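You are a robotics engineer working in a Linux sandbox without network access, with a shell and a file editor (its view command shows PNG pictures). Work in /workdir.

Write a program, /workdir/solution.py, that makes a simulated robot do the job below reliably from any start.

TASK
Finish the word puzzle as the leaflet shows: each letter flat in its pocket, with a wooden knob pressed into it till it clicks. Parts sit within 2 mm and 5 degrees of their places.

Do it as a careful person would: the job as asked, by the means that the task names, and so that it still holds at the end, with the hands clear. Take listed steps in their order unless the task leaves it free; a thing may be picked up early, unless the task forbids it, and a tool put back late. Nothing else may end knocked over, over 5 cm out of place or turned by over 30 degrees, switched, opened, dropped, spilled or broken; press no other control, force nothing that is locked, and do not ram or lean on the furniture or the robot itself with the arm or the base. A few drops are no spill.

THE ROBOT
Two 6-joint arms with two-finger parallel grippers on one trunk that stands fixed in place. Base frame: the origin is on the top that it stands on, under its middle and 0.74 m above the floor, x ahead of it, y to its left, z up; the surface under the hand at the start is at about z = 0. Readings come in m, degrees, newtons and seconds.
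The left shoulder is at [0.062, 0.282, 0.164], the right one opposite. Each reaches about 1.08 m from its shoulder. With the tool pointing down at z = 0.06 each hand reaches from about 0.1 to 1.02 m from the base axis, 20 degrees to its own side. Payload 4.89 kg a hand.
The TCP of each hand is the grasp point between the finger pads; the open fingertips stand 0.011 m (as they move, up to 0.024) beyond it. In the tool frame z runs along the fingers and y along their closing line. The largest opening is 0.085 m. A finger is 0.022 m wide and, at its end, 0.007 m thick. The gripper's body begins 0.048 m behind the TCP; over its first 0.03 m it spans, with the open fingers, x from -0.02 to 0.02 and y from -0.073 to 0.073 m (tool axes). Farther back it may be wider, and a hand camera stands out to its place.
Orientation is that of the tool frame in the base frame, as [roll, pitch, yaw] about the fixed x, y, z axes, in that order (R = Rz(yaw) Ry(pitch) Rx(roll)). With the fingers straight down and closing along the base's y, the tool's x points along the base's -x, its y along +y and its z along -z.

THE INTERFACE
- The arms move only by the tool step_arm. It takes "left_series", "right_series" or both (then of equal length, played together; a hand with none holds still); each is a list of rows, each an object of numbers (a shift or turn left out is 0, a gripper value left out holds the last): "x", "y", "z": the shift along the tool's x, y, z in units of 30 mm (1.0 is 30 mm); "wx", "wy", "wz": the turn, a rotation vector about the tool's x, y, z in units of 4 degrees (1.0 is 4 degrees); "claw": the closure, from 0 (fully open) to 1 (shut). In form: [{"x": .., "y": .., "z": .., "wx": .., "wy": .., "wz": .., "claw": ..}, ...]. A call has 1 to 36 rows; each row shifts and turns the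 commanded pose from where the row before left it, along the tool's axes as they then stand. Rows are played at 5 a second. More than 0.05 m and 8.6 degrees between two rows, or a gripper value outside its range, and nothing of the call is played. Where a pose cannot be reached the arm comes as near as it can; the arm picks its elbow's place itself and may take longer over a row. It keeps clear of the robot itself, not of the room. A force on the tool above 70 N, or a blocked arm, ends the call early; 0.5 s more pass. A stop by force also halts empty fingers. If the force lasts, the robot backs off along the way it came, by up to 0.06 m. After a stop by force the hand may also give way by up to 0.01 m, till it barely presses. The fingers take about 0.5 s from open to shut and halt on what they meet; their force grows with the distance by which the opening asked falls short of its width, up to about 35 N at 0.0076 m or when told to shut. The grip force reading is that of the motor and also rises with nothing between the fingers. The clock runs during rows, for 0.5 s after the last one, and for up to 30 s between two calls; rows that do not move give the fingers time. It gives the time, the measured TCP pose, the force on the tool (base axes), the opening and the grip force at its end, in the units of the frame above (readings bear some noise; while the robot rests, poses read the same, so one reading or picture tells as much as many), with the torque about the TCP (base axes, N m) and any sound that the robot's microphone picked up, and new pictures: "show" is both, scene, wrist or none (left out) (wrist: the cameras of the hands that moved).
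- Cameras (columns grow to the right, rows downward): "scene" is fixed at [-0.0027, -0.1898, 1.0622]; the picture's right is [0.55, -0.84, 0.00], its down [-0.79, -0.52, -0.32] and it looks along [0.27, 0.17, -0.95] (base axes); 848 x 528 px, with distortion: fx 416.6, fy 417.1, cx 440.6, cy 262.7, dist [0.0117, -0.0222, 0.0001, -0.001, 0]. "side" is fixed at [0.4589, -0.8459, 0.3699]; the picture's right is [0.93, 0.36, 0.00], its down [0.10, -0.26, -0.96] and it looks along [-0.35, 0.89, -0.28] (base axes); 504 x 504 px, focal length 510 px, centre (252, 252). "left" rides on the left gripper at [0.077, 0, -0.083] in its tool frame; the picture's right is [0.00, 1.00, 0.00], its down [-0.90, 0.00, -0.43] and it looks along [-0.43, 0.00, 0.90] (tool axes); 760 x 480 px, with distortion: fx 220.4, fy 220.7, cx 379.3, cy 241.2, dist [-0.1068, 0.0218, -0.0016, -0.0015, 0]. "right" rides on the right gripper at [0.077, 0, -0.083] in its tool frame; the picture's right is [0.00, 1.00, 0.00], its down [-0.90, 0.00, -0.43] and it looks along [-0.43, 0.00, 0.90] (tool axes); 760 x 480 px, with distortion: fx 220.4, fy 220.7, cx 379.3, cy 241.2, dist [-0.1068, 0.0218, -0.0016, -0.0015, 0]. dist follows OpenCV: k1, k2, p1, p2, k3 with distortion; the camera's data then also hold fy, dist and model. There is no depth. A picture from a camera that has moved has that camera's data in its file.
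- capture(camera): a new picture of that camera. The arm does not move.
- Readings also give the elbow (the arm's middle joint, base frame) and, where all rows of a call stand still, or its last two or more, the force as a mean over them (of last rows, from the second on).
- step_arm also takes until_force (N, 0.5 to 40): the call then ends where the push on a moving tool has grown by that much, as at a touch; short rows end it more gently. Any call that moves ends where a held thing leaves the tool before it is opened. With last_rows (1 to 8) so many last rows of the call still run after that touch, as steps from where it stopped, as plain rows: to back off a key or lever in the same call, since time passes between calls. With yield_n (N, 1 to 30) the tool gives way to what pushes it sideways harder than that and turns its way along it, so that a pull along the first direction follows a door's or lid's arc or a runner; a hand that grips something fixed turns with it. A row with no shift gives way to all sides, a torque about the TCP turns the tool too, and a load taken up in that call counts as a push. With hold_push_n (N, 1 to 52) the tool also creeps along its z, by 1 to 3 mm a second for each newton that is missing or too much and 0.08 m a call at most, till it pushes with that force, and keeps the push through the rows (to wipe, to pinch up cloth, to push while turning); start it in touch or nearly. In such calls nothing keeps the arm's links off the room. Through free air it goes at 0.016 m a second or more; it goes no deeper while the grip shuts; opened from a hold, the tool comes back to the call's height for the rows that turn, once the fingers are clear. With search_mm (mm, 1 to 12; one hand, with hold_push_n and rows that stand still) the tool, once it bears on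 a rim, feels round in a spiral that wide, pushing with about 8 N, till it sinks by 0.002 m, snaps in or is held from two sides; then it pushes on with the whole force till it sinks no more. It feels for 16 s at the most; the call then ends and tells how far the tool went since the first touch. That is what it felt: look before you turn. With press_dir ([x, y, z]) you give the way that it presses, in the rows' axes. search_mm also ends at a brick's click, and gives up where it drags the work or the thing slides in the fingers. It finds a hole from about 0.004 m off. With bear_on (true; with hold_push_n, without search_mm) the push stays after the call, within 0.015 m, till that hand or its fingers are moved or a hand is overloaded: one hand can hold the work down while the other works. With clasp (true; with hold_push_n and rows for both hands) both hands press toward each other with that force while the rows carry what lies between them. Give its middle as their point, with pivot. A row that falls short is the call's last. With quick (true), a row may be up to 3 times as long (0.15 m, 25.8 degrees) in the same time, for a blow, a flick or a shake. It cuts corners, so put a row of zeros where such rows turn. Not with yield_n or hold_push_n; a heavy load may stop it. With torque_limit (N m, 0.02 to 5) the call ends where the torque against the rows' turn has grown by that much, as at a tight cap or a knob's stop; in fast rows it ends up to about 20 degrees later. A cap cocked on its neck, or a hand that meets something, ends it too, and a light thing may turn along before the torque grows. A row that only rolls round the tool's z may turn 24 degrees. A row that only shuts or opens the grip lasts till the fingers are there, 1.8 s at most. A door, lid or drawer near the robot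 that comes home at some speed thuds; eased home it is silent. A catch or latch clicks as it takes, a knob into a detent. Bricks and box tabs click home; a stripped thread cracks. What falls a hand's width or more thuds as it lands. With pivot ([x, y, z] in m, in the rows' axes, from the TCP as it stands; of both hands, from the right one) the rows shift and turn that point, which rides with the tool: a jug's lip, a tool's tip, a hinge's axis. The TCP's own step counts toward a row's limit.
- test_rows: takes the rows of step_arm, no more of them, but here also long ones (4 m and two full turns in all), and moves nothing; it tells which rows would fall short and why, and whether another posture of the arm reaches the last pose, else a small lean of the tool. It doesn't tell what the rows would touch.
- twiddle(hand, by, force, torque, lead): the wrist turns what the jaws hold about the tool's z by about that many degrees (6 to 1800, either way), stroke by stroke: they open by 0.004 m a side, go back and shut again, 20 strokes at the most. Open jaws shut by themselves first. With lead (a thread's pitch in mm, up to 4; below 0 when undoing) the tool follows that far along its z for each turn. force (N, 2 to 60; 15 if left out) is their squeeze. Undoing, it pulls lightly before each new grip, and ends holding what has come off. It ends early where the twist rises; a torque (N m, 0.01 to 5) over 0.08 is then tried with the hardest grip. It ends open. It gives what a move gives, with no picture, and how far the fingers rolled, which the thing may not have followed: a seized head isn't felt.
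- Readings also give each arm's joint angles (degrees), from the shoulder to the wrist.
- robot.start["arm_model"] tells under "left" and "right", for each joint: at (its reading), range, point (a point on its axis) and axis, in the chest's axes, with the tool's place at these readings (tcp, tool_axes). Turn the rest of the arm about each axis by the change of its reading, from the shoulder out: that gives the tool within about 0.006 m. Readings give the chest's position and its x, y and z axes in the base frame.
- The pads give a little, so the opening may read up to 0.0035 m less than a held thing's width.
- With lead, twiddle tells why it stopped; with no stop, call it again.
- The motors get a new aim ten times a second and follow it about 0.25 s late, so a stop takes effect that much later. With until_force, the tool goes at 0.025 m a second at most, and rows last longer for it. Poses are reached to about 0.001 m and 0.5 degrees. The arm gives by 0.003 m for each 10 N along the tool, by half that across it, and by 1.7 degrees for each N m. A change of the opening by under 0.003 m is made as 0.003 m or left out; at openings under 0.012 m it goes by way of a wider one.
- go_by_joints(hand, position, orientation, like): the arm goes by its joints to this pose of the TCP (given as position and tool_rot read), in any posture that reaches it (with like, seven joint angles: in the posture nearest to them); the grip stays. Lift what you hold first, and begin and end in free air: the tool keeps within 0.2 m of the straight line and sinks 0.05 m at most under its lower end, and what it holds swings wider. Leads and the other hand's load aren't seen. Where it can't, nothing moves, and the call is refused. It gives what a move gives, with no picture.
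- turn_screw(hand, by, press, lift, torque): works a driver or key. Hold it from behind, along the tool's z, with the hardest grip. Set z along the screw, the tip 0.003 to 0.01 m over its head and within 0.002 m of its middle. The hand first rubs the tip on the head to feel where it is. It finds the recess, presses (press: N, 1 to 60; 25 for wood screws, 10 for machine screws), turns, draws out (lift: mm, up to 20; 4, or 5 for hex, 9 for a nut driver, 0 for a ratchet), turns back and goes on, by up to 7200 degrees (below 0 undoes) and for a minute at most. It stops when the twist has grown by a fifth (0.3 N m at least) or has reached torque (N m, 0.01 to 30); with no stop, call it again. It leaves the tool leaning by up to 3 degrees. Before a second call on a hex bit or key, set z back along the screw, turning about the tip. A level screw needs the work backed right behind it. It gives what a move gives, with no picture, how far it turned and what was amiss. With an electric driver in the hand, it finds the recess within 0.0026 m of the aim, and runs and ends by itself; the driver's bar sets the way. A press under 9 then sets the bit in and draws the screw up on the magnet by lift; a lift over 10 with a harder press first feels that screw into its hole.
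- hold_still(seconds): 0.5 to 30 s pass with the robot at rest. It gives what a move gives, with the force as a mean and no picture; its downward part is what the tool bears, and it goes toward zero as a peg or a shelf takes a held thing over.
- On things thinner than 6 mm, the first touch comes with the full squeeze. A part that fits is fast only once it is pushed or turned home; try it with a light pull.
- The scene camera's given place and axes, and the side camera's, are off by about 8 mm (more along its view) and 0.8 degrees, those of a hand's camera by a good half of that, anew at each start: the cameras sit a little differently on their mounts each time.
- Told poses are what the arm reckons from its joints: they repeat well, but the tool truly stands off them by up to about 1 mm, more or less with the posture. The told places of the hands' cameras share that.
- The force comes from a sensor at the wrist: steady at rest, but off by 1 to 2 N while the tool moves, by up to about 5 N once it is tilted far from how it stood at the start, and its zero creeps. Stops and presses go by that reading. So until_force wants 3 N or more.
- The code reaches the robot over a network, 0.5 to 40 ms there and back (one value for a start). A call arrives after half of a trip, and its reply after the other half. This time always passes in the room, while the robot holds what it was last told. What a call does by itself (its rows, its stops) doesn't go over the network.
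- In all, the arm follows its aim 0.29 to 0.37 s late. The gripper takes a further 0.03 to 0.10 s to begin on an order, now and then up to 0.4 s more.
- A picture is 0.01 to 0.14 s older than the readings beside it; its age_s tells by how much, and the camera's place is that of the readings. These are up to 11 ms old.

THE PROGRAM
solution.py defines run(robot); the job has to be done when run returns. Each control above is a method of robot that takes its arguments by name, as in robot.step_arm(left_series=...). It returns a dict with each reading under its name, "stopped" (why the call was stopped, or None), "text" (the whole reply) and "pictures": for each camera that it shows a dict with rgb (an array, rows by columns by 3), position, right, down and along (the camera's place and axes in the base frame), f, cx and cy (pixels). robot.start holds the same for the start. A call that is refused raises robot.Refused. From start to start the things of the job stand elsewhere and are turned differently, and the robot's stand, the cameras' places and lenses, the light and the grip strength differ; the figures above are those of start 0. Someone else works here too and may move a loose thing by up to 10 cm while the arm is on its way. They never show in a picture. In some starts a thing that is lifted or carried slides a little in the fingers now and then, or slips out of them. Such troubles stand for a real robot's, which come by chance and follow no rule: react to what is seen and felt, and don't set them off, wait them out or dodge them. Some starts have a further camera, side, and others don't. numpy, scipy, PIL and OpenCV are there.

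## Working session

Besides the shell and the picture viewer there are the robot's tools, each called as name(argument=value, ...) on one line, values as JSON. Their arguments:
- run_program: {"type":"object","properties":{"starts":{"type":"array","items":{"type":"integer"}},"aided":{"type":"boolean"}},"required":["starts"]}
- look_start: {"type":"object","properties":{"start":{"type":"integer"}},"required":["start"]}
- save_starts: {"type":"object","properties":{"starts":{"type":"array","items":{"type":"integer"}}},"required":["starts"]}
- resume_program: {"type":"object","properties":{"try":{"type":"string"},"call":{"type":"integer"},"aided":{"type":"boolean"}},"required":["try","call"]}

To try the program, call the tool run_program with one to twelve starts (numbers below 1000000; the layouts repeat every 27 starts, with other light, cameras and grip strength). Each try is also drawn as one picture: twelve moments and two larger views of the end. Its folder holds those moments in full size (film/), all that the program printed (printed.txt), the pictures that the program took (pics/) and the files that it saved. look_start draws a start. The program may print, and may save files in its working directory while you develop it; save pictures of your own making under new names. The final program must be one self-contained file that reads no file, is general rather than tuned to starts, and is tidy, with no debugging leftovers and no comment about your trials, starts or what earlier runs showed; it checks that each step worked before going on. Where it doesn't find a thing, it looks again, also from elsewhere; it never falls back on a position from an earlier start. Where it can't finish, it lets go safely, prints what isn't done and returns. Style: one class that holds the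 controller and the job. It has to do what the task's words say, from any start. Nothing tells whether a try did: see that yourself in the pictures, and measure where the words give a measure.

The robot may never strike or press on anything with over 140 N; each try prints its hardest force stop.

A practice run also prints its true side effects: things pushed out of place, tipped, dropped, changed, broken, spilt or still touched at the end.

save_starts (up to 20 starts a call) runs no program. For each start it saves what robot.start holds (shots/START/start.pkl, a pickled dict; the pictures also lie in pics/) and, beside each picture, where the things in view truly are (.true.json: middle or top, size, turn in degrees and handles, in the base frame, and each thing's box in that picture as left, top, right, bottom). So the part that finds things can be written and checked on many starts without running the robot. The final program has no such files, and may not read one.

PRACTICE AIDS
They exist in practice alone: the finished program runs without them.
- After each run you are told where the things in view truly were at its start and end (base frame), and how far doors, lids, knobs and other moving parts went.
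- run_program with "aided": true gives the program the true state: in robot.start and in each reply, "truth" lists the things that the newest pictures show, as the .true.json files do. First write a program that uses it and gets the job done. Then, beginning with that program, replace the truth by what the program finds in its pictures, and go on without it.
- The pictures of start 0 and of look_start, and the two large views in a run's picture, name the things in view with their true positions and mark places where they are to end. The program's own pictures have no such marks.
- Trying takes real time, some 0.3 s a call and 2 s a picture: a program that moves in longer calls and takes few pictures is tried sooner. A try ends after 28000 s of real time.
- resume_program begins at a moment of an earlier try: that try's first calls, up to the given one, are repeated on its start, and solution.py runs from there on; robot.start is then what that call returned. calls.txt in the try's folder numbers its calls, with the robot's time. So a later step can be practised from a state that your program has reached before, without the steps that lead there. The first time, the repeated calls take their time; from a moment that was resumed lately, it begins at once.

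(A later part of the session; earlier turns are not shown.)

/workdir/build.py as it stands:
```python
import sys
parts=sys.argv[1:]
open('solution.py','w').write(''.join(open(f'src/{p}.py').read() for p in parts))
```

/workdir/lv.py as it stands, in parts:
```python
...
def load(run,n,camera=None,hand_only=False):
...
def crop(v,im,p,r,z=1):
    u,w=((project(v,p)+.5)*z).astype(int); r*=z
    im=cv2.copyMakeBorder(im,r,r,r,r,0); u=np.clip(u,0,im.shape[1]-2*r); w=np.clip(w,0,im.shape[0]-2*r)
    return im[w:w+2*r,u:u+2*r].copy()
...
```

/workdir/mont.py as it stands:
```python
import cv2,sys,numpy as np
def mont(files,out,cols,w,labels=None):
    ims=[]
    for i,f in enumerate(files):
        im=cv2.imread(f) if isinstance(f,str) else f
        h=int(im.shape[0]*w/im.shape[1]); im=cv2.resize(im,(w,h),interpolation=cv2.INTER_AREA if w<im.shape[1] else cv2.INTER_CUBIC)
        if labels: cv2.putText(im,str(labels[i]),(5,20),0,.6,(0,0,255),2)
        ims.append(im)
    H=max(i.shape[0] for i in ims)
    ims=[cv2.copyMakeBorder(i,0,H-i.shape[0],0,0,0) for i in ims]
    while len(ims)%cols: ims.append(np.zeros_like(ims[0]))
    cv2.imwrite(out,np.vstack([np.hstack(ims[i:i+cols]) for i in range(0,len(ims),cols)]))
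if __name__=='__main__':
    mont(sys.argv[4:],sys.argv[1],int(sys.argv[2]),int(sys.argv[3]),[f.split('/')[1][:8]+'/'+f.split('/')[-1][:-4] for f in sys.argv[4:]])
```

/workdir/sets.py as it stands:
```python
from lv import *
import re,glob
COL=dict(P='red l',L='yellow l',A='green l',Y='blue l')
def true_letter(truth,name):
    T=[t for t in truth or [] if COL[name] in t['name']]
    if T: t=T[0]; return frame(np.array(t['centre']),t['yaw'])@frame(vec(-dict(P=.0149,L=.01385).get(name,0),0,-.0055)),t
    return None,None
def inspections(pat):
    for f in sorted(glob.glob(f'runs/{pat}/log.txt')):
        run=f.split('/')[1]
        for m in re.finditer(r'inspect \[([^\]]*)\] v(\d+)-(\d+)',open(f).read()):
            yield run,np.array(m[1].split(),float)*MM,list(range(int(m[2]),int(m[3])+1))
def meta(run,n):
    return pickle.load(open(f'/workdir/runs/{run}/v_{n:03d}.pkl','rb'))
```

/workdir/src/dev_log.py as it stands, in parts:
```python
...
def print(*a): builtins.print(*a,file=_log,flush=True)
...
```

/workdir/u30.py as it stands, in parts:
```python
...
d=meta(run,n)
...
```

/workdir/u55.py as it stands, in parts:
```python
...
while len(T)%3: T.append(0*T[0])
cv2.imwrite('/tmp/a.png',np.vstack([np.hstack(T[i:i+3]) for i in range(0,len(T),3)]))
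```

```bash
cd /workdir && cat > u54.py <<'EOF'
from lv import *
T=[]
for run,n,p in [('041_start172',75,(.14,.39)),('041_start172',77,(.14,.39)),('041_start172',79,(.14,.39)),('041_start181',83,(.266,.012)),('041_start181',84,(.266,.012)),('041_start181',95,(.44,-.07)),('041_start181',96,(.44,-.07)),('041_start181',97,(.44,-.07))]:
    v=load(run,n); im=v.d['pic']['rgb'][...,::-1].copy()
    t=cv2.resize(crop(v,im,np.array([*p,.01]),130),(460,460)); cv2.putText(t,run[-3:]+' '+str(n),(5,25),0,0.9,(255,0,0),2); T.append(t)
cv2.imwrite('/tmp/a.png',np.vstack([np.hstack(T[i:i+4]) for i in (0,4)]))
EOF
python u54.py; grep -n "" runs/041_start181/log.txt | awk '/v83 w14/{f=1} f' | grep "touch" | head -50 | cut -c1-120 | awk 'NR%2==0'; awk '/PRESSED P/{f=1} f' runs/041_start172/log.txt | grep -v "touch |" | cut -c1-170 | head -32
```

```text
177:    send until_force=5.0 | touch |  [284.8  22.6  55.4] w14.4 [-3.3  1.2  1.9]
180:    send until_force=5.0 | touch |  [278.1  23.2  55.2] w14.4 [-2.5  0.9  1.5]
183:    send until_force=5.0 | touch |  [276.7  21.6  55.3] w14.4 [-2.8  1.4  1.9]
186:    send until_force=5.0 | touch |  [279.   22.9  55.2] w14.4 [-2.5  1.   1.7]
189:    send until_force=5.0 | touch |  [276.6  23.5  55.4] w14.4 [-3.1  0.   1.4]
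192:    send until_force=5.0 | touch |  [278.   20.7  55.1] w14.4 [-2.6  0.7  2.2]
195:    send until_force=5.0 | touch |  [277.8  24.1  55.2] w14.4 [-2.3  1.2  1.6]
198:    send until_force=5.0 | touch |  [279.   21.4  57.9] w14.4 [-3.2  0.9  2. ]
201:    send until_force=5.0 | touch |  [275.8  22.7  58.2] w14.4 [-2.2  0.9  1.7]
204:    send until_force=5.0 | touch |  [276.2  19.6  55.5] w14.4 [-2.7  0.8  1.7]
207:    send until_force=5.0 | touch |  [279.9  24.7  55. ] w14.4 [-2.9  0.9  0.7]
210:    send until_force=5.0 | touch |  [280.8  22.7  55. ] w14.4 [-3.   0.9  2.1]
213:    send until_force=5.0 | touch |  [274.8  21.3  54.9] w14.4 [-1.9  1.2  2.2]
216:    send until_force=5.0 | touch |  [280.7  24.1  55. ] w14.4 [-3.   1.1  1. ]
219:    send until_force=5.0 | touch |  [276.7  24.4  55.1] w14.4 [-2.9  0.4  1.5]
222:    send until_force=5.0 | touch |  [279.3  20.2  54.8] w14.4 [-2.8  1.2  1.7]
225:    send until_force=5.0 | touch |  [275.1  23.7  54.6] w14.4 [-2.6  0.8  1.7]
228:    send until_force=5.0 | touch |  [277.8  19.3  54.7] w14.4 [-2.7  1.3  1.9]
231:    send until_force=5.0 | touch |  [278.   25.7  54.6] w14.4 [-2.8  1.1  2. ]
234:    send until_force=5.0 | touch |  [280.3  20.9  55.2] w14.4 [-3.3  0.4  0.6]
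237:    send until_force=5.0 | touch |  [273.5  18.8  55.2] w14.4 [-2.   1.4  1.2]
240:    send until_force=5.0 | touch |  [281.   25.5  54.9] w14.4 [-3.   0.4  0.4]
244:    send until_force=5.0 | touch |  [440.  -39.2  55. ] w14.4 [-3.4  0.9  2.9]
253:    send until_force=5.0 | touch |  [447.4 -53.4  38.5] w0.0 [-0.8  2.5  5.2]
293:    send until_force=5.0 | touch |  [451.3 -53.1  38.7] w0.0 [-0.2  1.4  3.6]
PRESSED P True 180.3
inspect [280.1 561.    5.5] v27-29 t194.5
    P(262.9,322.3,5.0 y-88.9 d-0.0 r0.0) seated 
    L(288.4,567.5,-0.0 y-98.1 d-0.0 r0.0)  
take right L(288.4,567.5,-0.0 y-98.1 d-0.0 r0.0) az82 lean30 w15.5 open27.5 cost8.9 v30
 <come 0.99>    ASTRAY [ 4.2 -0.4 -6.2 -0.1  0.2 -0.3] [ 68.9  68.6  39.3 137.4  83.5 168.4]
    lower short 0.0 take
    holds w15.5 [-0.3  0.   0.1  0.1  0.2  0.3]
 <look 0.98> <look 0.98>    in hand v31 w15.5 [-0.1 -0.9 -0.   0.1  0.3 -0.2] L(261.8,257.9,55.0 y-90.1 d0.3 r-0.3) 
    board [ 0.5 -0.1  0. ] az90 lean30 [239.8 232.   36.9]
    lower short 2.0 lay_in
inspect [256.8 251.2  10.5] v32-34 t228.0
    L(263.6,258.3,5.0 y-90.0 d-0.0 r0.0) seated 
inspect [173.  408.9   7. ] v35-37 t239.6
    L(263.6,258.3,5.0 y-90.0 d-0.0 r0.0) seated 
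    knob(179.0,415.0,7.8 y-150.2 d6.8)  
take right knob(179.0,415.0,7.8 y-150.2 d6.8) az10 lean-20 w15.0 open27.0 cost5.2 v38
 <come 1.00>    lower short 0.8 take
Setback at the L: the grip is not the one planned.
inspect [172.  411.6   6.8] v39-41 t272.1
    knob(171.2,421.7,8.2 y-144.6 d6.3)  
take right knob(171.2,421.7,8.2 y-144.6 d6.3) az175 lean52 w15.0 open27.0 cost10.4 v42
 <come 1.00>    lower short 0.2 take
Setback at the L: the grip is not the one planned.
inspect [385.  438.9   7. ] v43-45 t296.1
    knob(386.7,436.5,7.7 y104.7 d7.0)  
take right knob(386.7,436.5,7.7 y104.7 d7.0) az105 lean58 w15.0 open27.0 cost5.4 v46
 <come 1.00>    lower short 0.0 take
    holds w14.5 [ 0.3 -0.   0.1  0.2  0.   0.3]
 <look 0.78> <look 0.20>    in hand v47 w14.5 [0.2 0.4 0.  0.  0.1 1. ] knob(254.3,259.0,88.6 y-165.2 d89.1) 
    board [-0.1 -0.5 -0.1] az104 lean-25 [251.5 272.   54.6]
    lower short 6.9 stand_in
```

View /tmp/a.png

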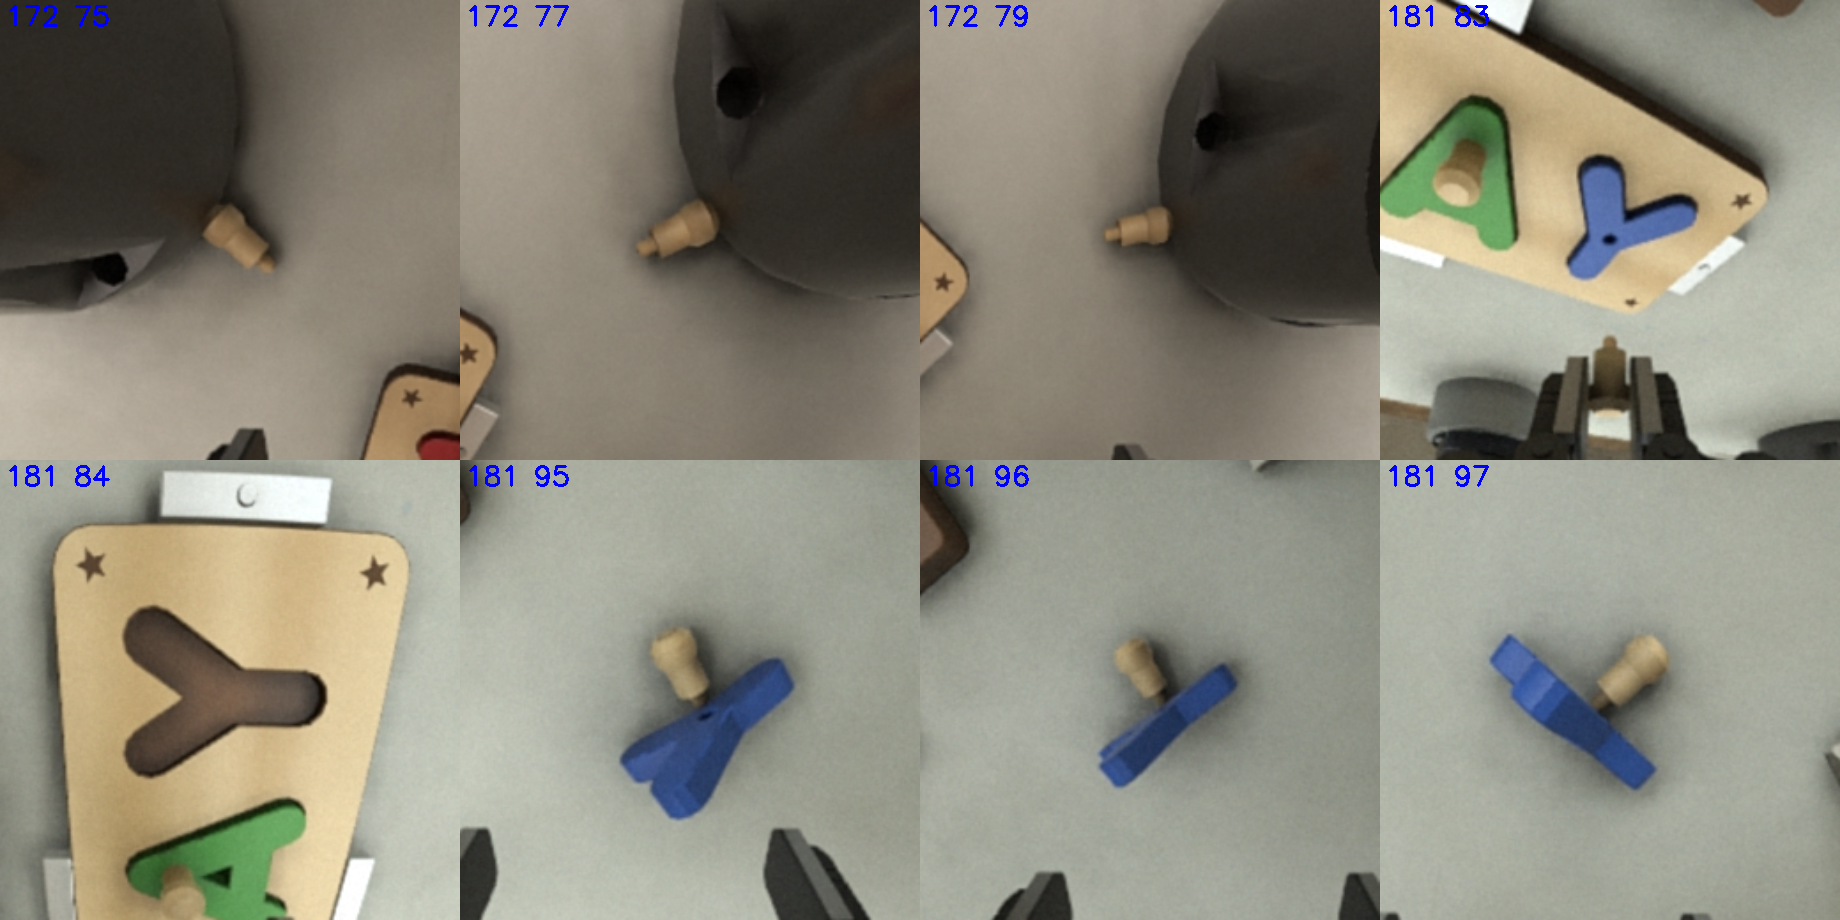

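```bash
cd /workdir && grep -h -A4 "^take right knob(1[67][0-9.]*,4[012]" runs/*_start{10,118,145}/log.txt | grep -v "touch |" | cut -c1-150; cat u30.py; python - <<'EOF'
import re,glob,collections
C=collections.Counter(); 
for f in sorted(glob.glob('runs/0[234]*_start*/log.txt')):
    if int(f[5:8]) not in (22,23,25,30,38,40,41): continue
    p=[]
    for l in open(f):
        if 'short' in l and 'stand_in' in l: p.append(float(re.search(r'short (-?[\d.]+)',l)[1]))
        elif 'touch |' in l or 'ASTRAY' in l: pass
        elif p:
            ok='hold_push' in l; C[(ok,len(p)-1)]+=1
            if not ok or len(p)>5: print(f[5:17],p,l.strip()[:70])
            p=[]
print(sorted(C.items()))
EOF
```

```text
take right knob(179.5,415.8,8.1 y-150.3 d6.8) az10 lean-20 w15.0 open27.0 cost5.2 v86
 <come 0.00>Setback at the Y: a part is not where it was.
inspect [172.6 411.9   7.1] v87-89 t576.5
    knob(179.4,416.1,8.0 y-150.2 d7.1)  [err [-0.3 -0.4  0.9] tyaw 144.0 tilt 83]
take right knob(179.4,416.1,8.0 y-150.2 d7.1) az10 lean-20 w15.0 open27.0 cost5.1 v90
 <come 0.00>Setback at the Y: a part is not where it was.
inspect [172.6 412.1   7. ] v91-93 t597.0
    knob(179.3,416.2,8.0 y-150.2 d6.6)  [err [-0.5 -0.3  1. ] tyaw 144.0 tilt 83]
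take right knob(179.3,416.2,8.0 y-150.2 d6.6) az10 lean-20 w15.0 open27.0 cost6.1 v94
 <come 0.00>Setback at the Y: a part is not where it was.
inspect [172.4 412.2   7.1] v95-97 t616.8
    knob(179.2,416.2,8.2 y-150.2 d6.4)  [err [-0.5 -0.3  1.2] tyaw 144.0 tilt 83]
take right knob(179.2,416.2,8.2 y-150.2 d6.4) az10 lean-20 w15.0 open27.0 cost7.3 v98
 <come 0.00>Setback at the Y: a part is not where it was.
inspect [172.3 412.2   7.3] v99-101 t636.4
    knob(179.3,416.1,8.0 y-150.2 d7.1)  [err [-0.4 -0.3  0.9] tyaw 144.0 tilt 83]
take right knob(179.3,416.1,8.0 y-150.2 d7.1) az10 lean-20 w15.0 open27.0 cost7.2 v102
 <come 0.00>Setback at the Y: a part is not where it was.
inspect [172.4 412.2   7. ] v103-105 t655.5
    knob(179.4,416.1,7.9 y-150.0 d7.1)  [err [-0.4 -0.3  0.8] tyaw 144.0 tilt 83]
take right knob(179.4,416.1,7.9 y-150.0 d7.1) az10 lean-20 w15.0 open27.0 cost8.4 v106
 <come 0.00>Setback at the Y: a part is not where it was.
    ASTRAY [  4.8   1.8  -0.6  -0.9   1.2 -11.4] [69.3 66.2 29.1 94.5 88.8 12.9]
    travel failed [69.4 66.5 28.9 95.4 90.  24.4]
inspect [172.5 412.2   6.9] v107-109 t674.8
--
take right knob(179.3,416.2,8.1 y-150.3 d7.0) az10 lean-20 w15.0 open27.0 cost8.5 v110
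 <come 0.00>Setback at the Y: a part is not where it was.
inspect [172.4 412.2   7.1] v111-113 t689.4
    knob(179.2,416.3,7.8 y-150.2 d7.1)  [err [-0.5 -0.1  0.7] tyaw 144.0 tilt 83]
take right knob(179.2,416.3,7.8 y-150.2 d7.1) az10 lean-20 w15.0 open27.0 cost11.6 v114
 <come 1.00>    lower short -0.3 take
    ASTRAY [10.8 -0.2 29.  -0.2 -0.   0.1] [  67.7   63.4   35.1   87.5   73.2 -123.7]
    ASTRAY [10.5 -0.  29.1 -0.   0.  -0. ] [  67.7   63.4   35.2   87.5   73.2 -123.7]
    ASTRAY [10.6 -0.1 29.  -0.   0.  -0. ] [  67.7   63.4   35.2   87.5   73.2 -123.7]
--
take right knob(179.3,416.1,8.2 y-150.1 d6.7) az10 lean-20 w15.0 open27.0 cost5.2 v46
 <come 1.00>    lower short 0.0 take
    holds w15.2 [ 0.2 -0.1  0.   0.  -0.2  0. ]
from sets import *
# replan at a logged moment: u30.py RUN n name
run,n,name=sys.argv[1],int(sys.argv[2]),sys.argv[3]
d=meta(run,n)
c=WordPuzzle.__new__(WordPuzzle)
for k in ('cameras','flats','knobs','fixed','furniture','hand'): setattr(c,k,d[k])
c.setbacks=0; c.failed_grips=[]; c.random=np.random.default_rng(0)
th=c.flats[name] if name in WORD else min(c.knobs,key=lambda k:length(middle(k)[:2]-np.array(eval(name))*1e-3))
o=c.solids(th)
def show(w):
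    if not w: return None
    g=w[0]; con=carried(inverse(g.tool),middle(th)[None])[0]
    return f"az{yaw(g.tool):.0f} lean{-dip_of(g.tool):.0f} w{g.width*1e3:.1f} open{g.opening*1e3:.1f} cost{g.cost:.1f} low z {carried(g.tool,finger_points(g.width))[:,2].min()*1e3:.1f} tcp {place(inverse(th.pose)@g.tool)*1e3}"
print('home',show(c.way_home(th,o)))
for h in MIRROR: print(h,show(c.way_aside(h,th,o)), th.name=='knob' and [n and (n.stroke*1e3,dip_of(n.tool)) for n in (roll(h,th,o),shove(h,th,o))])
022_start12/ [0.7] Setback at the A: the peg does not touch the A where it should.
022_start20/ [4.6, 4.8, 4.6, 4.7, 4.5, 3.1] send hold_push_n=8 |  |  [208.7 192.7  46.2] w14.5 [-0.2  0.3  7.1]
022_start22/ [4.6, 4.8, 4.7, 4.7, 4.8, 4.7, 4.9, 4.7, 2.8] send hold_push_n=8 |  |  [241.9  24.   52.5] w14.4 [ 0.1 -1.5  6.8]
030_start130 [5.5, 4.9, 4.8, 4.4, 4.7, 4.4, 4.6, 4.4, 4.5, 4.7, 4.7, 3.0] send hold_push_n=8 |  |  [232.8 -31.5  51.3] w14.4 [-1.9  0.8  7.2]
030_start134 [4.9, 4.7, 4.2, 4.8] send | stopped in row 4 (right hand): the held thing left the tool; th
040_start146 [4.2, 4.8, 4.8, 4.9, 4.7, 2.4] send hold_push_n=13 |  | snap [228.7  22.6  49.4] w14.4 [-1.3 -2.   9.
040_start169 [5.3, 5.0, 4.8, 4.9, 4.8, 3.7] send hold_push_n=13 |  |  [158.  127.5  47.3] w14.4 [-1.5 -1.9 10.7]
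041_start173 [5.0, 4.9, 4.4, 7.1, 6.9, 7.1, 7.2, 7.0, 5.6, 6.0, 4.8, 5.0, 4.5, 4.5, 4.6, 4.6, 4.4, 4.4, 5.0, 5.2, 4.6, 6.2] Setback at the Y: the peg does not find the hole of the Y.
041_start181 [5.4, 4.8, 4.9, 4.8, 5.0, 4.7, 4.8, 7.5, 7.8, 5.1, 4.6, 4.6, 4.5, 4.6, 4.7, 4.4, 4.2, 4.3, 4.2, 4.6, 4.7, 4.4] Setback at the Y: the peg does not find the hole of the Y.
[((False, 0), 1), ((False, 3), 1), ((False, 21), 2), ((True, 0), 1), ((True, 1), 289), ((True, 2), 31), ((True, 3), 19), ((True, 4), 2), ((True, 5), 3), ((True, 8), 1), ((True, 11), 1)]
```

```bash
cd /workdir && awk '/PRESSED A/{f=1} f' runs/041_start173/log.txt | grep -v "touch |" | grep -v "short.*stand_in" | cut -c1-170 | head -90; sed -n '/v38$/,/v42$/p' runs/041_start172/log.txt | cut -c1-170; python u30.py 041_start172 38 172,412;  python u30.py 041_start172 42 165,416; cat sets.py
```

```text
PRESSED A True 673.8
inspect [ 216.3 -133.2    5.5] v92-94 t679.2
    A(216.8,78.2,5.0 y-90.7 d-0.0 r0.0) seated 
    Y(218.7,-137.8,-0.0 y26.3 d-0.0 r-0.0)  
take right Y(218.7,-137.8,-0.0 y26.3 d-0.0 r-0.0) az-64 lean0 w15.5 open27.5 cost0.4 v95
 <come 0.99>    lower short -0.7 take
    holds w15.6 [ 0.   0.   0.7  0.  -0.1 -0.1]
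 <look 0.87> <look 0.93>    in hand v96 w15.6 [-0.5  0.3 -0.  -0.3 -0.   0.4] Y(217.5,14.6,54.4 y-88.9 d-0.2 r-0.2) 
    board [ 0.2 -0.1  0.1] az-180 lean-0 [199.8  13.6  33.7]
    lower short 5.0 lay_in
inspect [222.5  14.5  13.5] v97-99 t714.5
    Y(216.6,14.1,5.0 y-89.2 d-0.0 r0.0) seated 
inspect [347.8 -60.2   6.9] v100-102 t721.6
    Y(216.6,14.1,5.0 y-89.2 d-0.0 r0.0) seated 
    knob(352.2,-67.5,7.5 y120.3 d6.9)  
take right knob(352.2,-67.5,7.5 y120.3 d6.9) az120 lean52 w15.0 open27.0 cost3.1 v103
 <come 1.00>    lower short -0.7 take
    holds w14.8 [-0.2  0.   0.6 -0.4  0.2 -0.1]
 <look 0.94> <look 0.90>    in hand v104 w14.8 [ 0.3  0.1 -0.  -0.   0.2  0.8] knob(215.9,13.9,88.7 y60.9 d89.3) 
    board [ 0.4  0.2 -0.1] az-46 lean-31 [227.    3.   52.9]
    send hold_push_n=13 |  |  [227.4   3.2  51.5] w14.8 [-2.4 -0.5 10.8]
inspect [221.7  14.2  10.5] v105-107 t765.6
    Y(217.2,14.0,5.0 y-90.1 d-0.0 r0.0) seated 
    knob(218.2,13.8,40.6 y151.2 d84.6)  
press Y
    lower short -0.2 press
Setback at the Y: there is no knob in the Y.
inspect [217.6  14.2  32.7] v108-110 t786.9
    Y(217.0,13.8,5.0 y-90.0 d-0.0 r0.0) seated 
    knob(224.1,62.4,23.9 y145.3 d7.7)  
inspect [217.6  67.   22.8] v111-113 t795.7
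    Y(217.0,13.8,5.0 y-90.0 d-0.0 r0.0) seated 
    knob(224.7,62.5,23.8 y146.3 d6.7)  
take right knob(224.7,62.5,23.8 y146.3 d6.7) az-124 lean0 w28.3 open40.3 cost4.0 v114
 <come 0.86>    lower short -0.1 take
    holds w28.9 [ 0.   0.1 -0.  -0.1  0.1  0. ]
    lower short 3.7 set_down
inspect [350.5 -59.4   6.4] v115-117 t827.8
    knob(353.8,-66.8,7.7 y119.1 d6.4)  
take right knob(353.8,-66.8,7.7 y119.1 d6.4) az119 lean52 w15.0 open27.0 cost3.2 v118
 <come 1.00>    lower short -0.7 take
    holds w14.4 [ 0.3  0.   0.8  0.2 -0.3 -0.3]
 <look 0.75> <look 0.84>    in hand v119 w14.4 [ 1.   0.6 -0.5  0.   6.4  0.8] knob(216.6,14.2,86.1 y127.6 d83.8) 
    board [-0.   0.1 -0.1] az-45 lean-26 [226.3   3.6  55.5]
Setback at the Y: the peg does not find the hole of the Y.
    lower short 1.2 recover
inspect [222.1  13.8  10.5] v120-122 t1013.9
    Y(217.8,14.0,5.0 y-89.0 d-0.0 r0.0) seated 
inspect [348.8 -58.6   6.5] v123-125 t1023.9
    Y(217.8,14.0,5.0 y-89.0 d-0.0 r0.0) seated 
    knob(354.2,-64.2,8.0 y119.7 d6.8)  
take right knob(354.2,-64.2,8.0 y119.7 d6.8) az120 lean52 w15.0 open27.0 cost7.2 v126
 <come 1.00>    lower short -0.8 take
    holds w14.4 [-0.3 -0.   0.9 -0.4  0.1  0.1]
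 <look 0.73> <look 0.76>    in hand v127 w14.4 [ 0.2 -0.1 -0.  -0.   0.2 -0.1] knob(217.8,13.9,88.5 y98.4 d89.7) 
    board [ 0.3  0.9 -0. ] az-60 lean-31 [226.    0.9  52.7]
    send hold_push_n=13 |  |  [226.2   0.4  51.8] w14.4 [-2.7 -0.2 10.2]
inspect [223.   14.1  10.5] v128-130 t1078.7
    Y(218.4,15.2,5.0 y-89.4 d-0.0 r0.0) seated 
    knob(242.0,-42.8,16.5 y15.3 d38.5)  
inspect [248.1 -41.2  11.5] v131-133 t1090.1
    Y(218.4,15.2,5.0 y-89.4 d-0.0 r0.0) seated 
    knob(241.8,-42.6,16.2 y12.4 d41.2)  
take right knob(241.8,-42.6,16.2 y12.4 d41.2) az12 lean0 w15.0 open27.0 cost2.2 v134
 <come 0.83>    lower short 0.2 take
    holds w14.4 [ 0.8  0.   0.6 -0.2 -0.2 -0.1]
    lower short 4.3 set_down
inspect [320.8 -89.8   7.6] v135-137 t1124.3
    knob(314.1,-85.2,7.8 y-29.2 d6.6)  
take right knob(314.1,-85.2,7.8 y-29.2 d6.6) az-29 lean52 w15.0 open27.0 cost3.2 v138
 <come 1.00>    lower short -0.1 take
    holds w14.4 [ 0.1  0.   0.1 -0.3 -0.2  0.1]
 <look 0.78> <look 0.73>    in hand v139 w14.4 [-0.1 -0.1 -0.  -0.   0.2 -0.2] knob(218.5,14.7,88.9 y148.6 d89.6) 
    board [ 0.3  0.7 -0. ] az-60 lean-31 [226.8   1.2  52.7]
    send hold_push_n=13 |  |  [226.1   1.   51.1] w14.4 [-3.  -0.3 10.9]
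inspect [223.6  15.3  10.5] v140-142 t1170.7
    Y(218.2,15.4,5.0 y-89.1 d-0.0 r0.0) seated 
    knob(219.1,15.3,41.2 y162.0 d87.5)  
press Y
    lower short 7.8 press
    send hold_push_n=8 |  |  [218.1  16.1  67.1] w0.0 [ 0.3 -0.1  7.8]
    send hold_push_n=14 |  |  [218.9  15.5  65.7] w0.0 [-0.1 -0.  12.8]
    send hold_push_n=19 |  |  [218.2  15.5  64.5] w0.0 [ 0.2 -0.  18.5]
    send hold_push_n=24 |  | snap [218.5  15.9  61.6] w0.0 [ 0.1 -1.1 21.6]
    ASTRAY [ 1.4  1.4 10.4 -0.2  0.4 -0. ] [ 53.5   9.2 126.2 135.3  90.3 -21.3]
    lower short 2.7 press
PRESSED Y True 1199.7
take right knob(179.0,415.0,7.8 y-150.2 d6.8) az10 lean-20 w15.0 open27.0 cost5.2 v38
 <come 1.00>    lower short 0.8 take
Setback at the L: the grip is not the one planned.
inspect [172.  411.6   6.8] v39-41 t272.1
    knob(171.2,421.7,8.2 y-144.6 d6.3)  
take right knob(171.2,421.7,8.2 y-144.6 d6.3) az175 lean52 w15.0 open27.0 cost10.4 v42
home None
right az10 lean-20 w15.0 open27.0 cost5.2 low z 1.8 tcp [-9.51  2.58 19.76] [None, None]
left az-170 lean52 w15.0 open27.0 cost6.0 low z 1.8 tcp [-11.91   3.59  16.43] [None, None]
home None
right az175 lean52 w15.0 open27.0 cost10.4 low z 2.2 tcp [-14.27  10.41  16.26] [None, None]
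left az-165 lean52 w15.0 open27.0 cost7.2 low z 4.2 tcp [-14.37   4.47  18.27] [None, None]
from lv import *
import re,glob
COL=dict(P='red l',L='yellow l',A='green l',Y='blue l')
def true_letter(truth,name):
    T=[t for t in truth or [] if COL[name] in t['name']]
    if T: t=T[0]; return frame(np.array(t['centre']),t['yaw'])@frame(vec(-dict(P=.0149,L=.01385).get(name,0),0,-.0055)),t
    return None,None
def inspections(pat):
    for f in sorted(glob.glob(f'runs/{pat}/log.txt')):
        run=f.split('/')[1]
        for m in re.finditer(r'inspect \[([^\]]*)\] v(\d+)-(\d+)',open(f).read()):
            yield run,np.array(m[1].split(),float)*MM,list(range(int(m[2]),int(m[3])+1))
def meta(run,n):
    return pickle.load(open(f'/workdir/runs/{run}/v_{n:03d}.pkl','rb'))
```

```bash
cd /workdir && ls src && wc -l src/*.py && cat mk.sh && cat ed.py
```

```text
a_geom.py
b_shapes.py
c_camera.py
d_find.py
d_grips.py
dev_collect.py
dev_collect2.py
dev_flip.py
dev_log.py
e_motion.py
f_job.py
   305 src/a_geom.py
   195 src/b_shapes.py
   250 src/c_camera.py
   157 src/d_find.py
   153 src/d_grips.py
    51 src/dev_collect.py
    22 src/dev_collect2.py
    16 src/dev_flip.py
    81 src/dev_log.py
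   213 src/e_motion.py
   493 src/f_job.py
  1936 total
#!/bin/bash
cd /workdir && python build.py a_geom b_shapes c_camera d_find d_grips e_motion f_job "$@" && python -c "import solution"
def sub(f,a,b):
    f='/workdir/src/'+f+'.py'; s=open(f).read(); assert s.count(a)==1,(f,s.count(a),a); open(f,'w').write(s.replace(a,b))
def rep(f,start,end,new):
    f='/workdir/src/'+f+'.py'; s=open(f).read(); assert s.count(start)==1,(f,s.count(start),start); a=s.index(start); b=s.index(end,a+len(start)) if end else len(s); open(f,'w').write(s[:a]+new+s[b:])
```

```bash
cd /workdir && cat src/e_motion.py
```

```text
# ---------------------------------------------------------------- the job

TOUCH = 5.0
SEATING_PUSH = 13
PRESS_FORCES = (8, 14, 19, 24, 28, 35, 42, 50)
# Where a peg feels for its hole, in turn; x is the hand camera's line of sight, along which it tells least.
PECKS = np.array(sorted(grid(range(-3, 4), range(-2, 3)) @ [[1.6, 0, 0], [0.8, 1.4, 0]] * MM,
                        key=lambda offset: length(offset * [0.7, 1, 0]))[:21])
SQUEEZE = 0.012
MOST_STEPS = 150
MOST_SETBACKS = 16
SEAT = np.array([2.5 * MM, 2.5 * MM, 2 * MM, 2.5, 2.5, 4.0])
SURVEY = [(0.2, -0.17, 0.41, 12), (0.2, 0.08, 0.41, 12), (0.2, 0.31, 0.41, 12),
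          (0.3, 0.31, 0.44, -30), (0.33, 0.08, 0.46, -30), (0.3, -0.17, 0.44, -30)]
BOARD_VIEWS = [(180, 0.06, 0.16, 0), (180, -0.06, 0.16, 0), (90, -0.03, 0.2, 0), (0, 0.0, 0.19, 20), (-60, 0.03, 0.2, 0)]


class WordPuzzle:
    """The controller and the job."""

    def __init__(self, robot):
        self.robot = robot
        self.mishaps = (RuntimeError, ValueError, robot.Refused)
        self.readings = dict(robot.start)
        self.hand = "right"
        self.aim = {hand: self.tool(hand) for hand in MIRROR}
        self.opening = dict.fromkeys(MIRROR, FULL_OPENING)
        self.cameras = {hand: Record(correction=np.eye(4), white=None, board=None) for hand in MIRROR}
        self.held = None
        self.load = np.empty((0, 3))
        self.furniture = []
        self.flats = {}
        self.knobs = []
        self.fixed = {}
        self.clicked = set()
        self.focus = np.zeros(3)
        self.troubles = []
        self.tried_grips = []
        self.failed_grips = []
        self.setbacks = 0
        self.random = np.random.default_rng(0)

    # ------------------------------------------------------------ readings and plain moves

    def tool(self, hand=None):
        hand = hand or self.hand
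        axes = Rotation.from_euler("xyz", self.readings[f"{hand}_tool_rot"], degrees=True).as_matrix()
        return from_axes(np.array(self.readings[f"{hand}_position"]), axes[:, 0], axes[:, 2])

    def joints(self, hand=None):
        return np.delete(self.readings[f"{hand or self.hand}_joint angles"], 2)

    def width(self):
        return self.readings[f"{self.hand}_opening"]

    def send(self, rows, **options):
        reply = self.robot.step_arm(**{f"{self.hand}_series": rows}, **options)
        self.readings.update(reply)
        if "snap" in str(reply.get("heard")):
            self.clicked.update(self.to_do[:1])
        return reply

    def rows_along(self, path, stride=0.045):
        rows, pose = [], self.aim[self.hand]
        for goal in path:
            twist = to_twist(inverse(pose) @ goal)
            count = int(max(length(twist[:3]) / stride, length(twist[3:]) / 8.2)) + 1
            shift, turn = twist[:3] / count, twist[3:] / count
            for _ in range(count):
                rows.append(dict(zip(("x", "y", "z", "wx", "wy", "wz"), np.r_[shift / 0.03, turn / 4].tolist())))
                shift = Rotation.from_rotvec(-turn, degrees=True).apply(shift)
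            pose = goal
        return rows

    def play(self, path, stride=0.045, **options):
        """Runs the tool through poses; tells whether it came to the last one."""
        rows = self.rows_along(path, stride) + [{}, {}]
        rows[0]["claw"] = 1 - self.opening[self.hand] / FULL_OPENING
        stopped = any(self.send(rows[i:i + 36], **options)["stopped"] for i in range(0, len(rows), 36))
        error = to_twist(inverse(path[-1]) @ self.tool())
        astray = length(error[:3]) / (1.5 * MM) + length(error[3:]) / 2.0
        self.aim[self.hand] = self.tool() if stopped or astray > 1 else path[-1]
        return not stopped and astray < 5

    def settle(self, goal):
        """Takes out what a move left over."""
        for _ in range(3):
            error = to_twist(inverse(goal) @ self.tool())
            if length(error[:3]) < 0.4 * MM and length(error[3:]) < 0.3:
                return
            self.aim[self.hand] = self.tool()
            self.play([goal])

    def set_opening(self, opening):
        self.opening[self.hand] = opening
        self.send([{"claw": 1 - opening / FULL_OPENING}])

    def narrow_on_the_way(self, opening):
        """Sets the opening for the next move. The fingers reach farther as they shut, so the hand first makes room."""
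        self.rise(HOVER + fingertip(opening) - fingertip(self.width()))
        self.opening[self.hand] = opening

    # ------------------------------------------------------------ keeping clear

    def travel_clearance(self, q):
        """Room to spare in postures for moving about, which keeps above all the small things."""
        opening, solids = self.opening[self.hand], (self.furniture or [UNSURVEYED]) + [TRAVEL_FLOOR]
        ends = carried(arm_chain(self.hand, q).tool, np.r_[finger_points(opening), self.load])
        arm = clearance(self.hand, q, max(opening, self.width()), solids, self.joints(OTHER[self.hand]))
        return np.minimum(arm, solid_gap(ends, solids).min(1) - 2 * MM)

    def route(self, goal):
        """Tool poses of a free way to a posture: as low as it can be, else round about."""
        ends = np.array([self.joints(), goal])
        least = min(self.travel_clearance(ends).min(), 0) - MM
        tools = arm_chain(self.hand, ends).tool
        raised = [joints_for(self.hand, shifted(tools, np.maximum(level - place(tools)[:, 2:], 0) * UP))
                  for level in (0.0, 0.09, 0.13, 0.2, 0.3)]
        raised = [np.where(np.isnan(pair), ends, pair) for pair in raised]
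        spread = np.array([25.0, 20.0, 25.0, 25.0, 15.0, 50.0])
        detours = (np.insert(pair, 1, pair.mean(0) + self.random.normal(size=6) * spread * (0.3 + i / 200), 0)
                   for i, pair in zip(range(300), itertools.cycle(raised)))
        for way in itertools.chain((even_way(self.hand, pair) for pair in raised), detours):
            way = np.vstack([ends[0], np.clip(way, JOINT_LOW, JOINT_HIGH), ends[1]])
            q = np.concatenate(np.linspace(way[:-1], way[1:], 40, axis=1))
            tools = arm_chain(self.hand, q).tool
            turns = Rotation.from_matrix(tools[:, :3, :3])
            rows = np.cumsum(np.r_[0, np.maximum(length(np.diff(place(tools), axis=0)) / 0.042,
                                                 np.degrees((turns[:-1].inv() * turns[1:]).magnitude()) / 7.8)])
            marks = np.linspace(0, rows[-1], 2 * int(rows[-1]) + 3)
            q = vec(*(np.interp(marks, rows, column) for column in q.T))
            if self.travel_clearance(q).min() >= least:
                return arm_chain(self.hand, q[2::2]).tool
        return None

    def travel(self, goal):
        """Moves through free air to a posture; tells whether it got there."""
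        path = self.route(goal)
        return path is not None and self.play(path)

    def rise(self, level=HOVER):
        """Straight up, till the fingers and what they hold are above the small things."""
        for _ in range(3):
            lift = level - carried(self.tool(), np.r_[finger_points(self.width()), self.load])[:, 2].min()
            if lift < 3 * MM:
                return
            self.play([shifted(self.aim[self.hand], lift * UP)], stride=0.02)

    def lower(self, goal):
        """Gently down to a pose or to a touch that is felt twice; gives how far above that pose the tool has stopped."""
        last, force = np.inf, TOUCH
        while True:
            arrived = self.play([goal], stride=0.005, until_force=force)
            short = place(self.tool())[2] - place(goal)[2]
            if arrived or last - short < MM:
                return short
            last, force = short, TOUCH if short < 0.014 else 2 * TOUCH

    def park(self):
        if np.abs(self.joints() - PARKED).max() > 5:
            drawn_in = np.r_[min(self.joints()[0], 0.0), DRAWN_IN[1:]]
            if not (self.travel(drawn_in) and self.travel(PARKED)):
                raise RuntimeError(f"the {self.hand} arm cannot get out of the way")

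    def take_turn(self, hand):
        """One arm works while the other is parked behind its shoulder."""
        if hand != self.hand:
            self.park()
            self.hand = hand
            if np.abs(self.joints() - PARKED).max() <= 5:
                self.travel(DRAWN_IN)

    def go_to_any(self, tools, cost):
        """Travels to the cheapest of these tool poses that the arm can get to; gives its number, or None."""
        q = joints_for(self.hand, tools)
        cost = cost + np.abs(q - self.joints()) @ JOINT_COST
        order = np.argsort(cost)[:np.isfinite(cost).sum()]
        batches = (order[start:start + 100] for start in range(0, len(order), 100))
        free = (index for batch in batches for index in batch[self.travel_clearance(q[batch]) > MM])
        return next((index for index in itertools.islice(free, 0, 40, 8) if self.travel(q[index])), None)

    # ------------------------------------------------------------ looking

    def picture(self):
        """A picture without what the hand itself hides."""
        view = make_view(self.robot.capture(camera=self.hand)["pictures"][self.hand], self.camera)
        return cover(view, [carried(self.tool(), piece) for piece in hand_pieces(self.width())])

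    def table_view(self, view):
        """A picture just taken, without the robot, the furniture and the knobs that are done."""
        pieces = capsule_pieces(STAND, np.s_[:]) + [piece for body in self.furniture for piece in solid_pieces(body)]
        for hand in MIRROR:
            pieces += capsule_pieces(arm_capsules(hand, self.joints(hand), FULL_OPENING), np.s_[:5])
        return cover(view, pieces + [carried(knob.pose, 1.15 * KNOB_POINTS) for knob in self.fixed.values()])

    def look_at(self, target, height, azimuths=np.arange(0, 360, 15), leans=(0, -20, 20, 40), apart_from=()):
        """A picture of a point from about that high above it, taken away from earlier views; None if none can be."""
        ring, bearing, lift, azimuth, lean = grid([0.03, 0.07, 0.13, 0.2], np.arange(0, 360, 45), [0, 0.035, 0.09],
                                                  azimuths, leans).T
        eyes = target + ring[:, None] * heading(bearing) + (height + lift)[:, None] * UP
        tools = tool_frame(eyes, azimuth, lean) @ frame(-CAMERA)
        sight = (unit(target - eyes)[:, None] @ tools[:, :3, :3])[:, 0]
        above_fingers = np.degrees(np.arctan2(sight[:, 0], sight[:, 2]))
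        usable = (np.abs(above_fingers + 5) < 22) & (np.abs(sight[:, 1]) < 0.55)
        cost = (ring + lift) / 0.03 + np.abs(lean) / 40 + 3 * ramp(above_fingers, 0, 17)
        for body in (STAND, arm_capsules(OTHER[self.hand], self.joints(OTHER[self.hand]), FULL_OPENING)):
            cost += 20 * ramp((segment_gap(eyes[:, None], target, body.a, body.b) - body.radius).min(1), 0.03, 0.0)
        for view in apart_from:
            usable &= length(eyes - place(view.told)) > 0.05
        self.opening[self.hand] = FULL_OPENING
        return None if self.go_to_any(tools[usable], cost[usable]) is None else self.table_view(self.picture())
```

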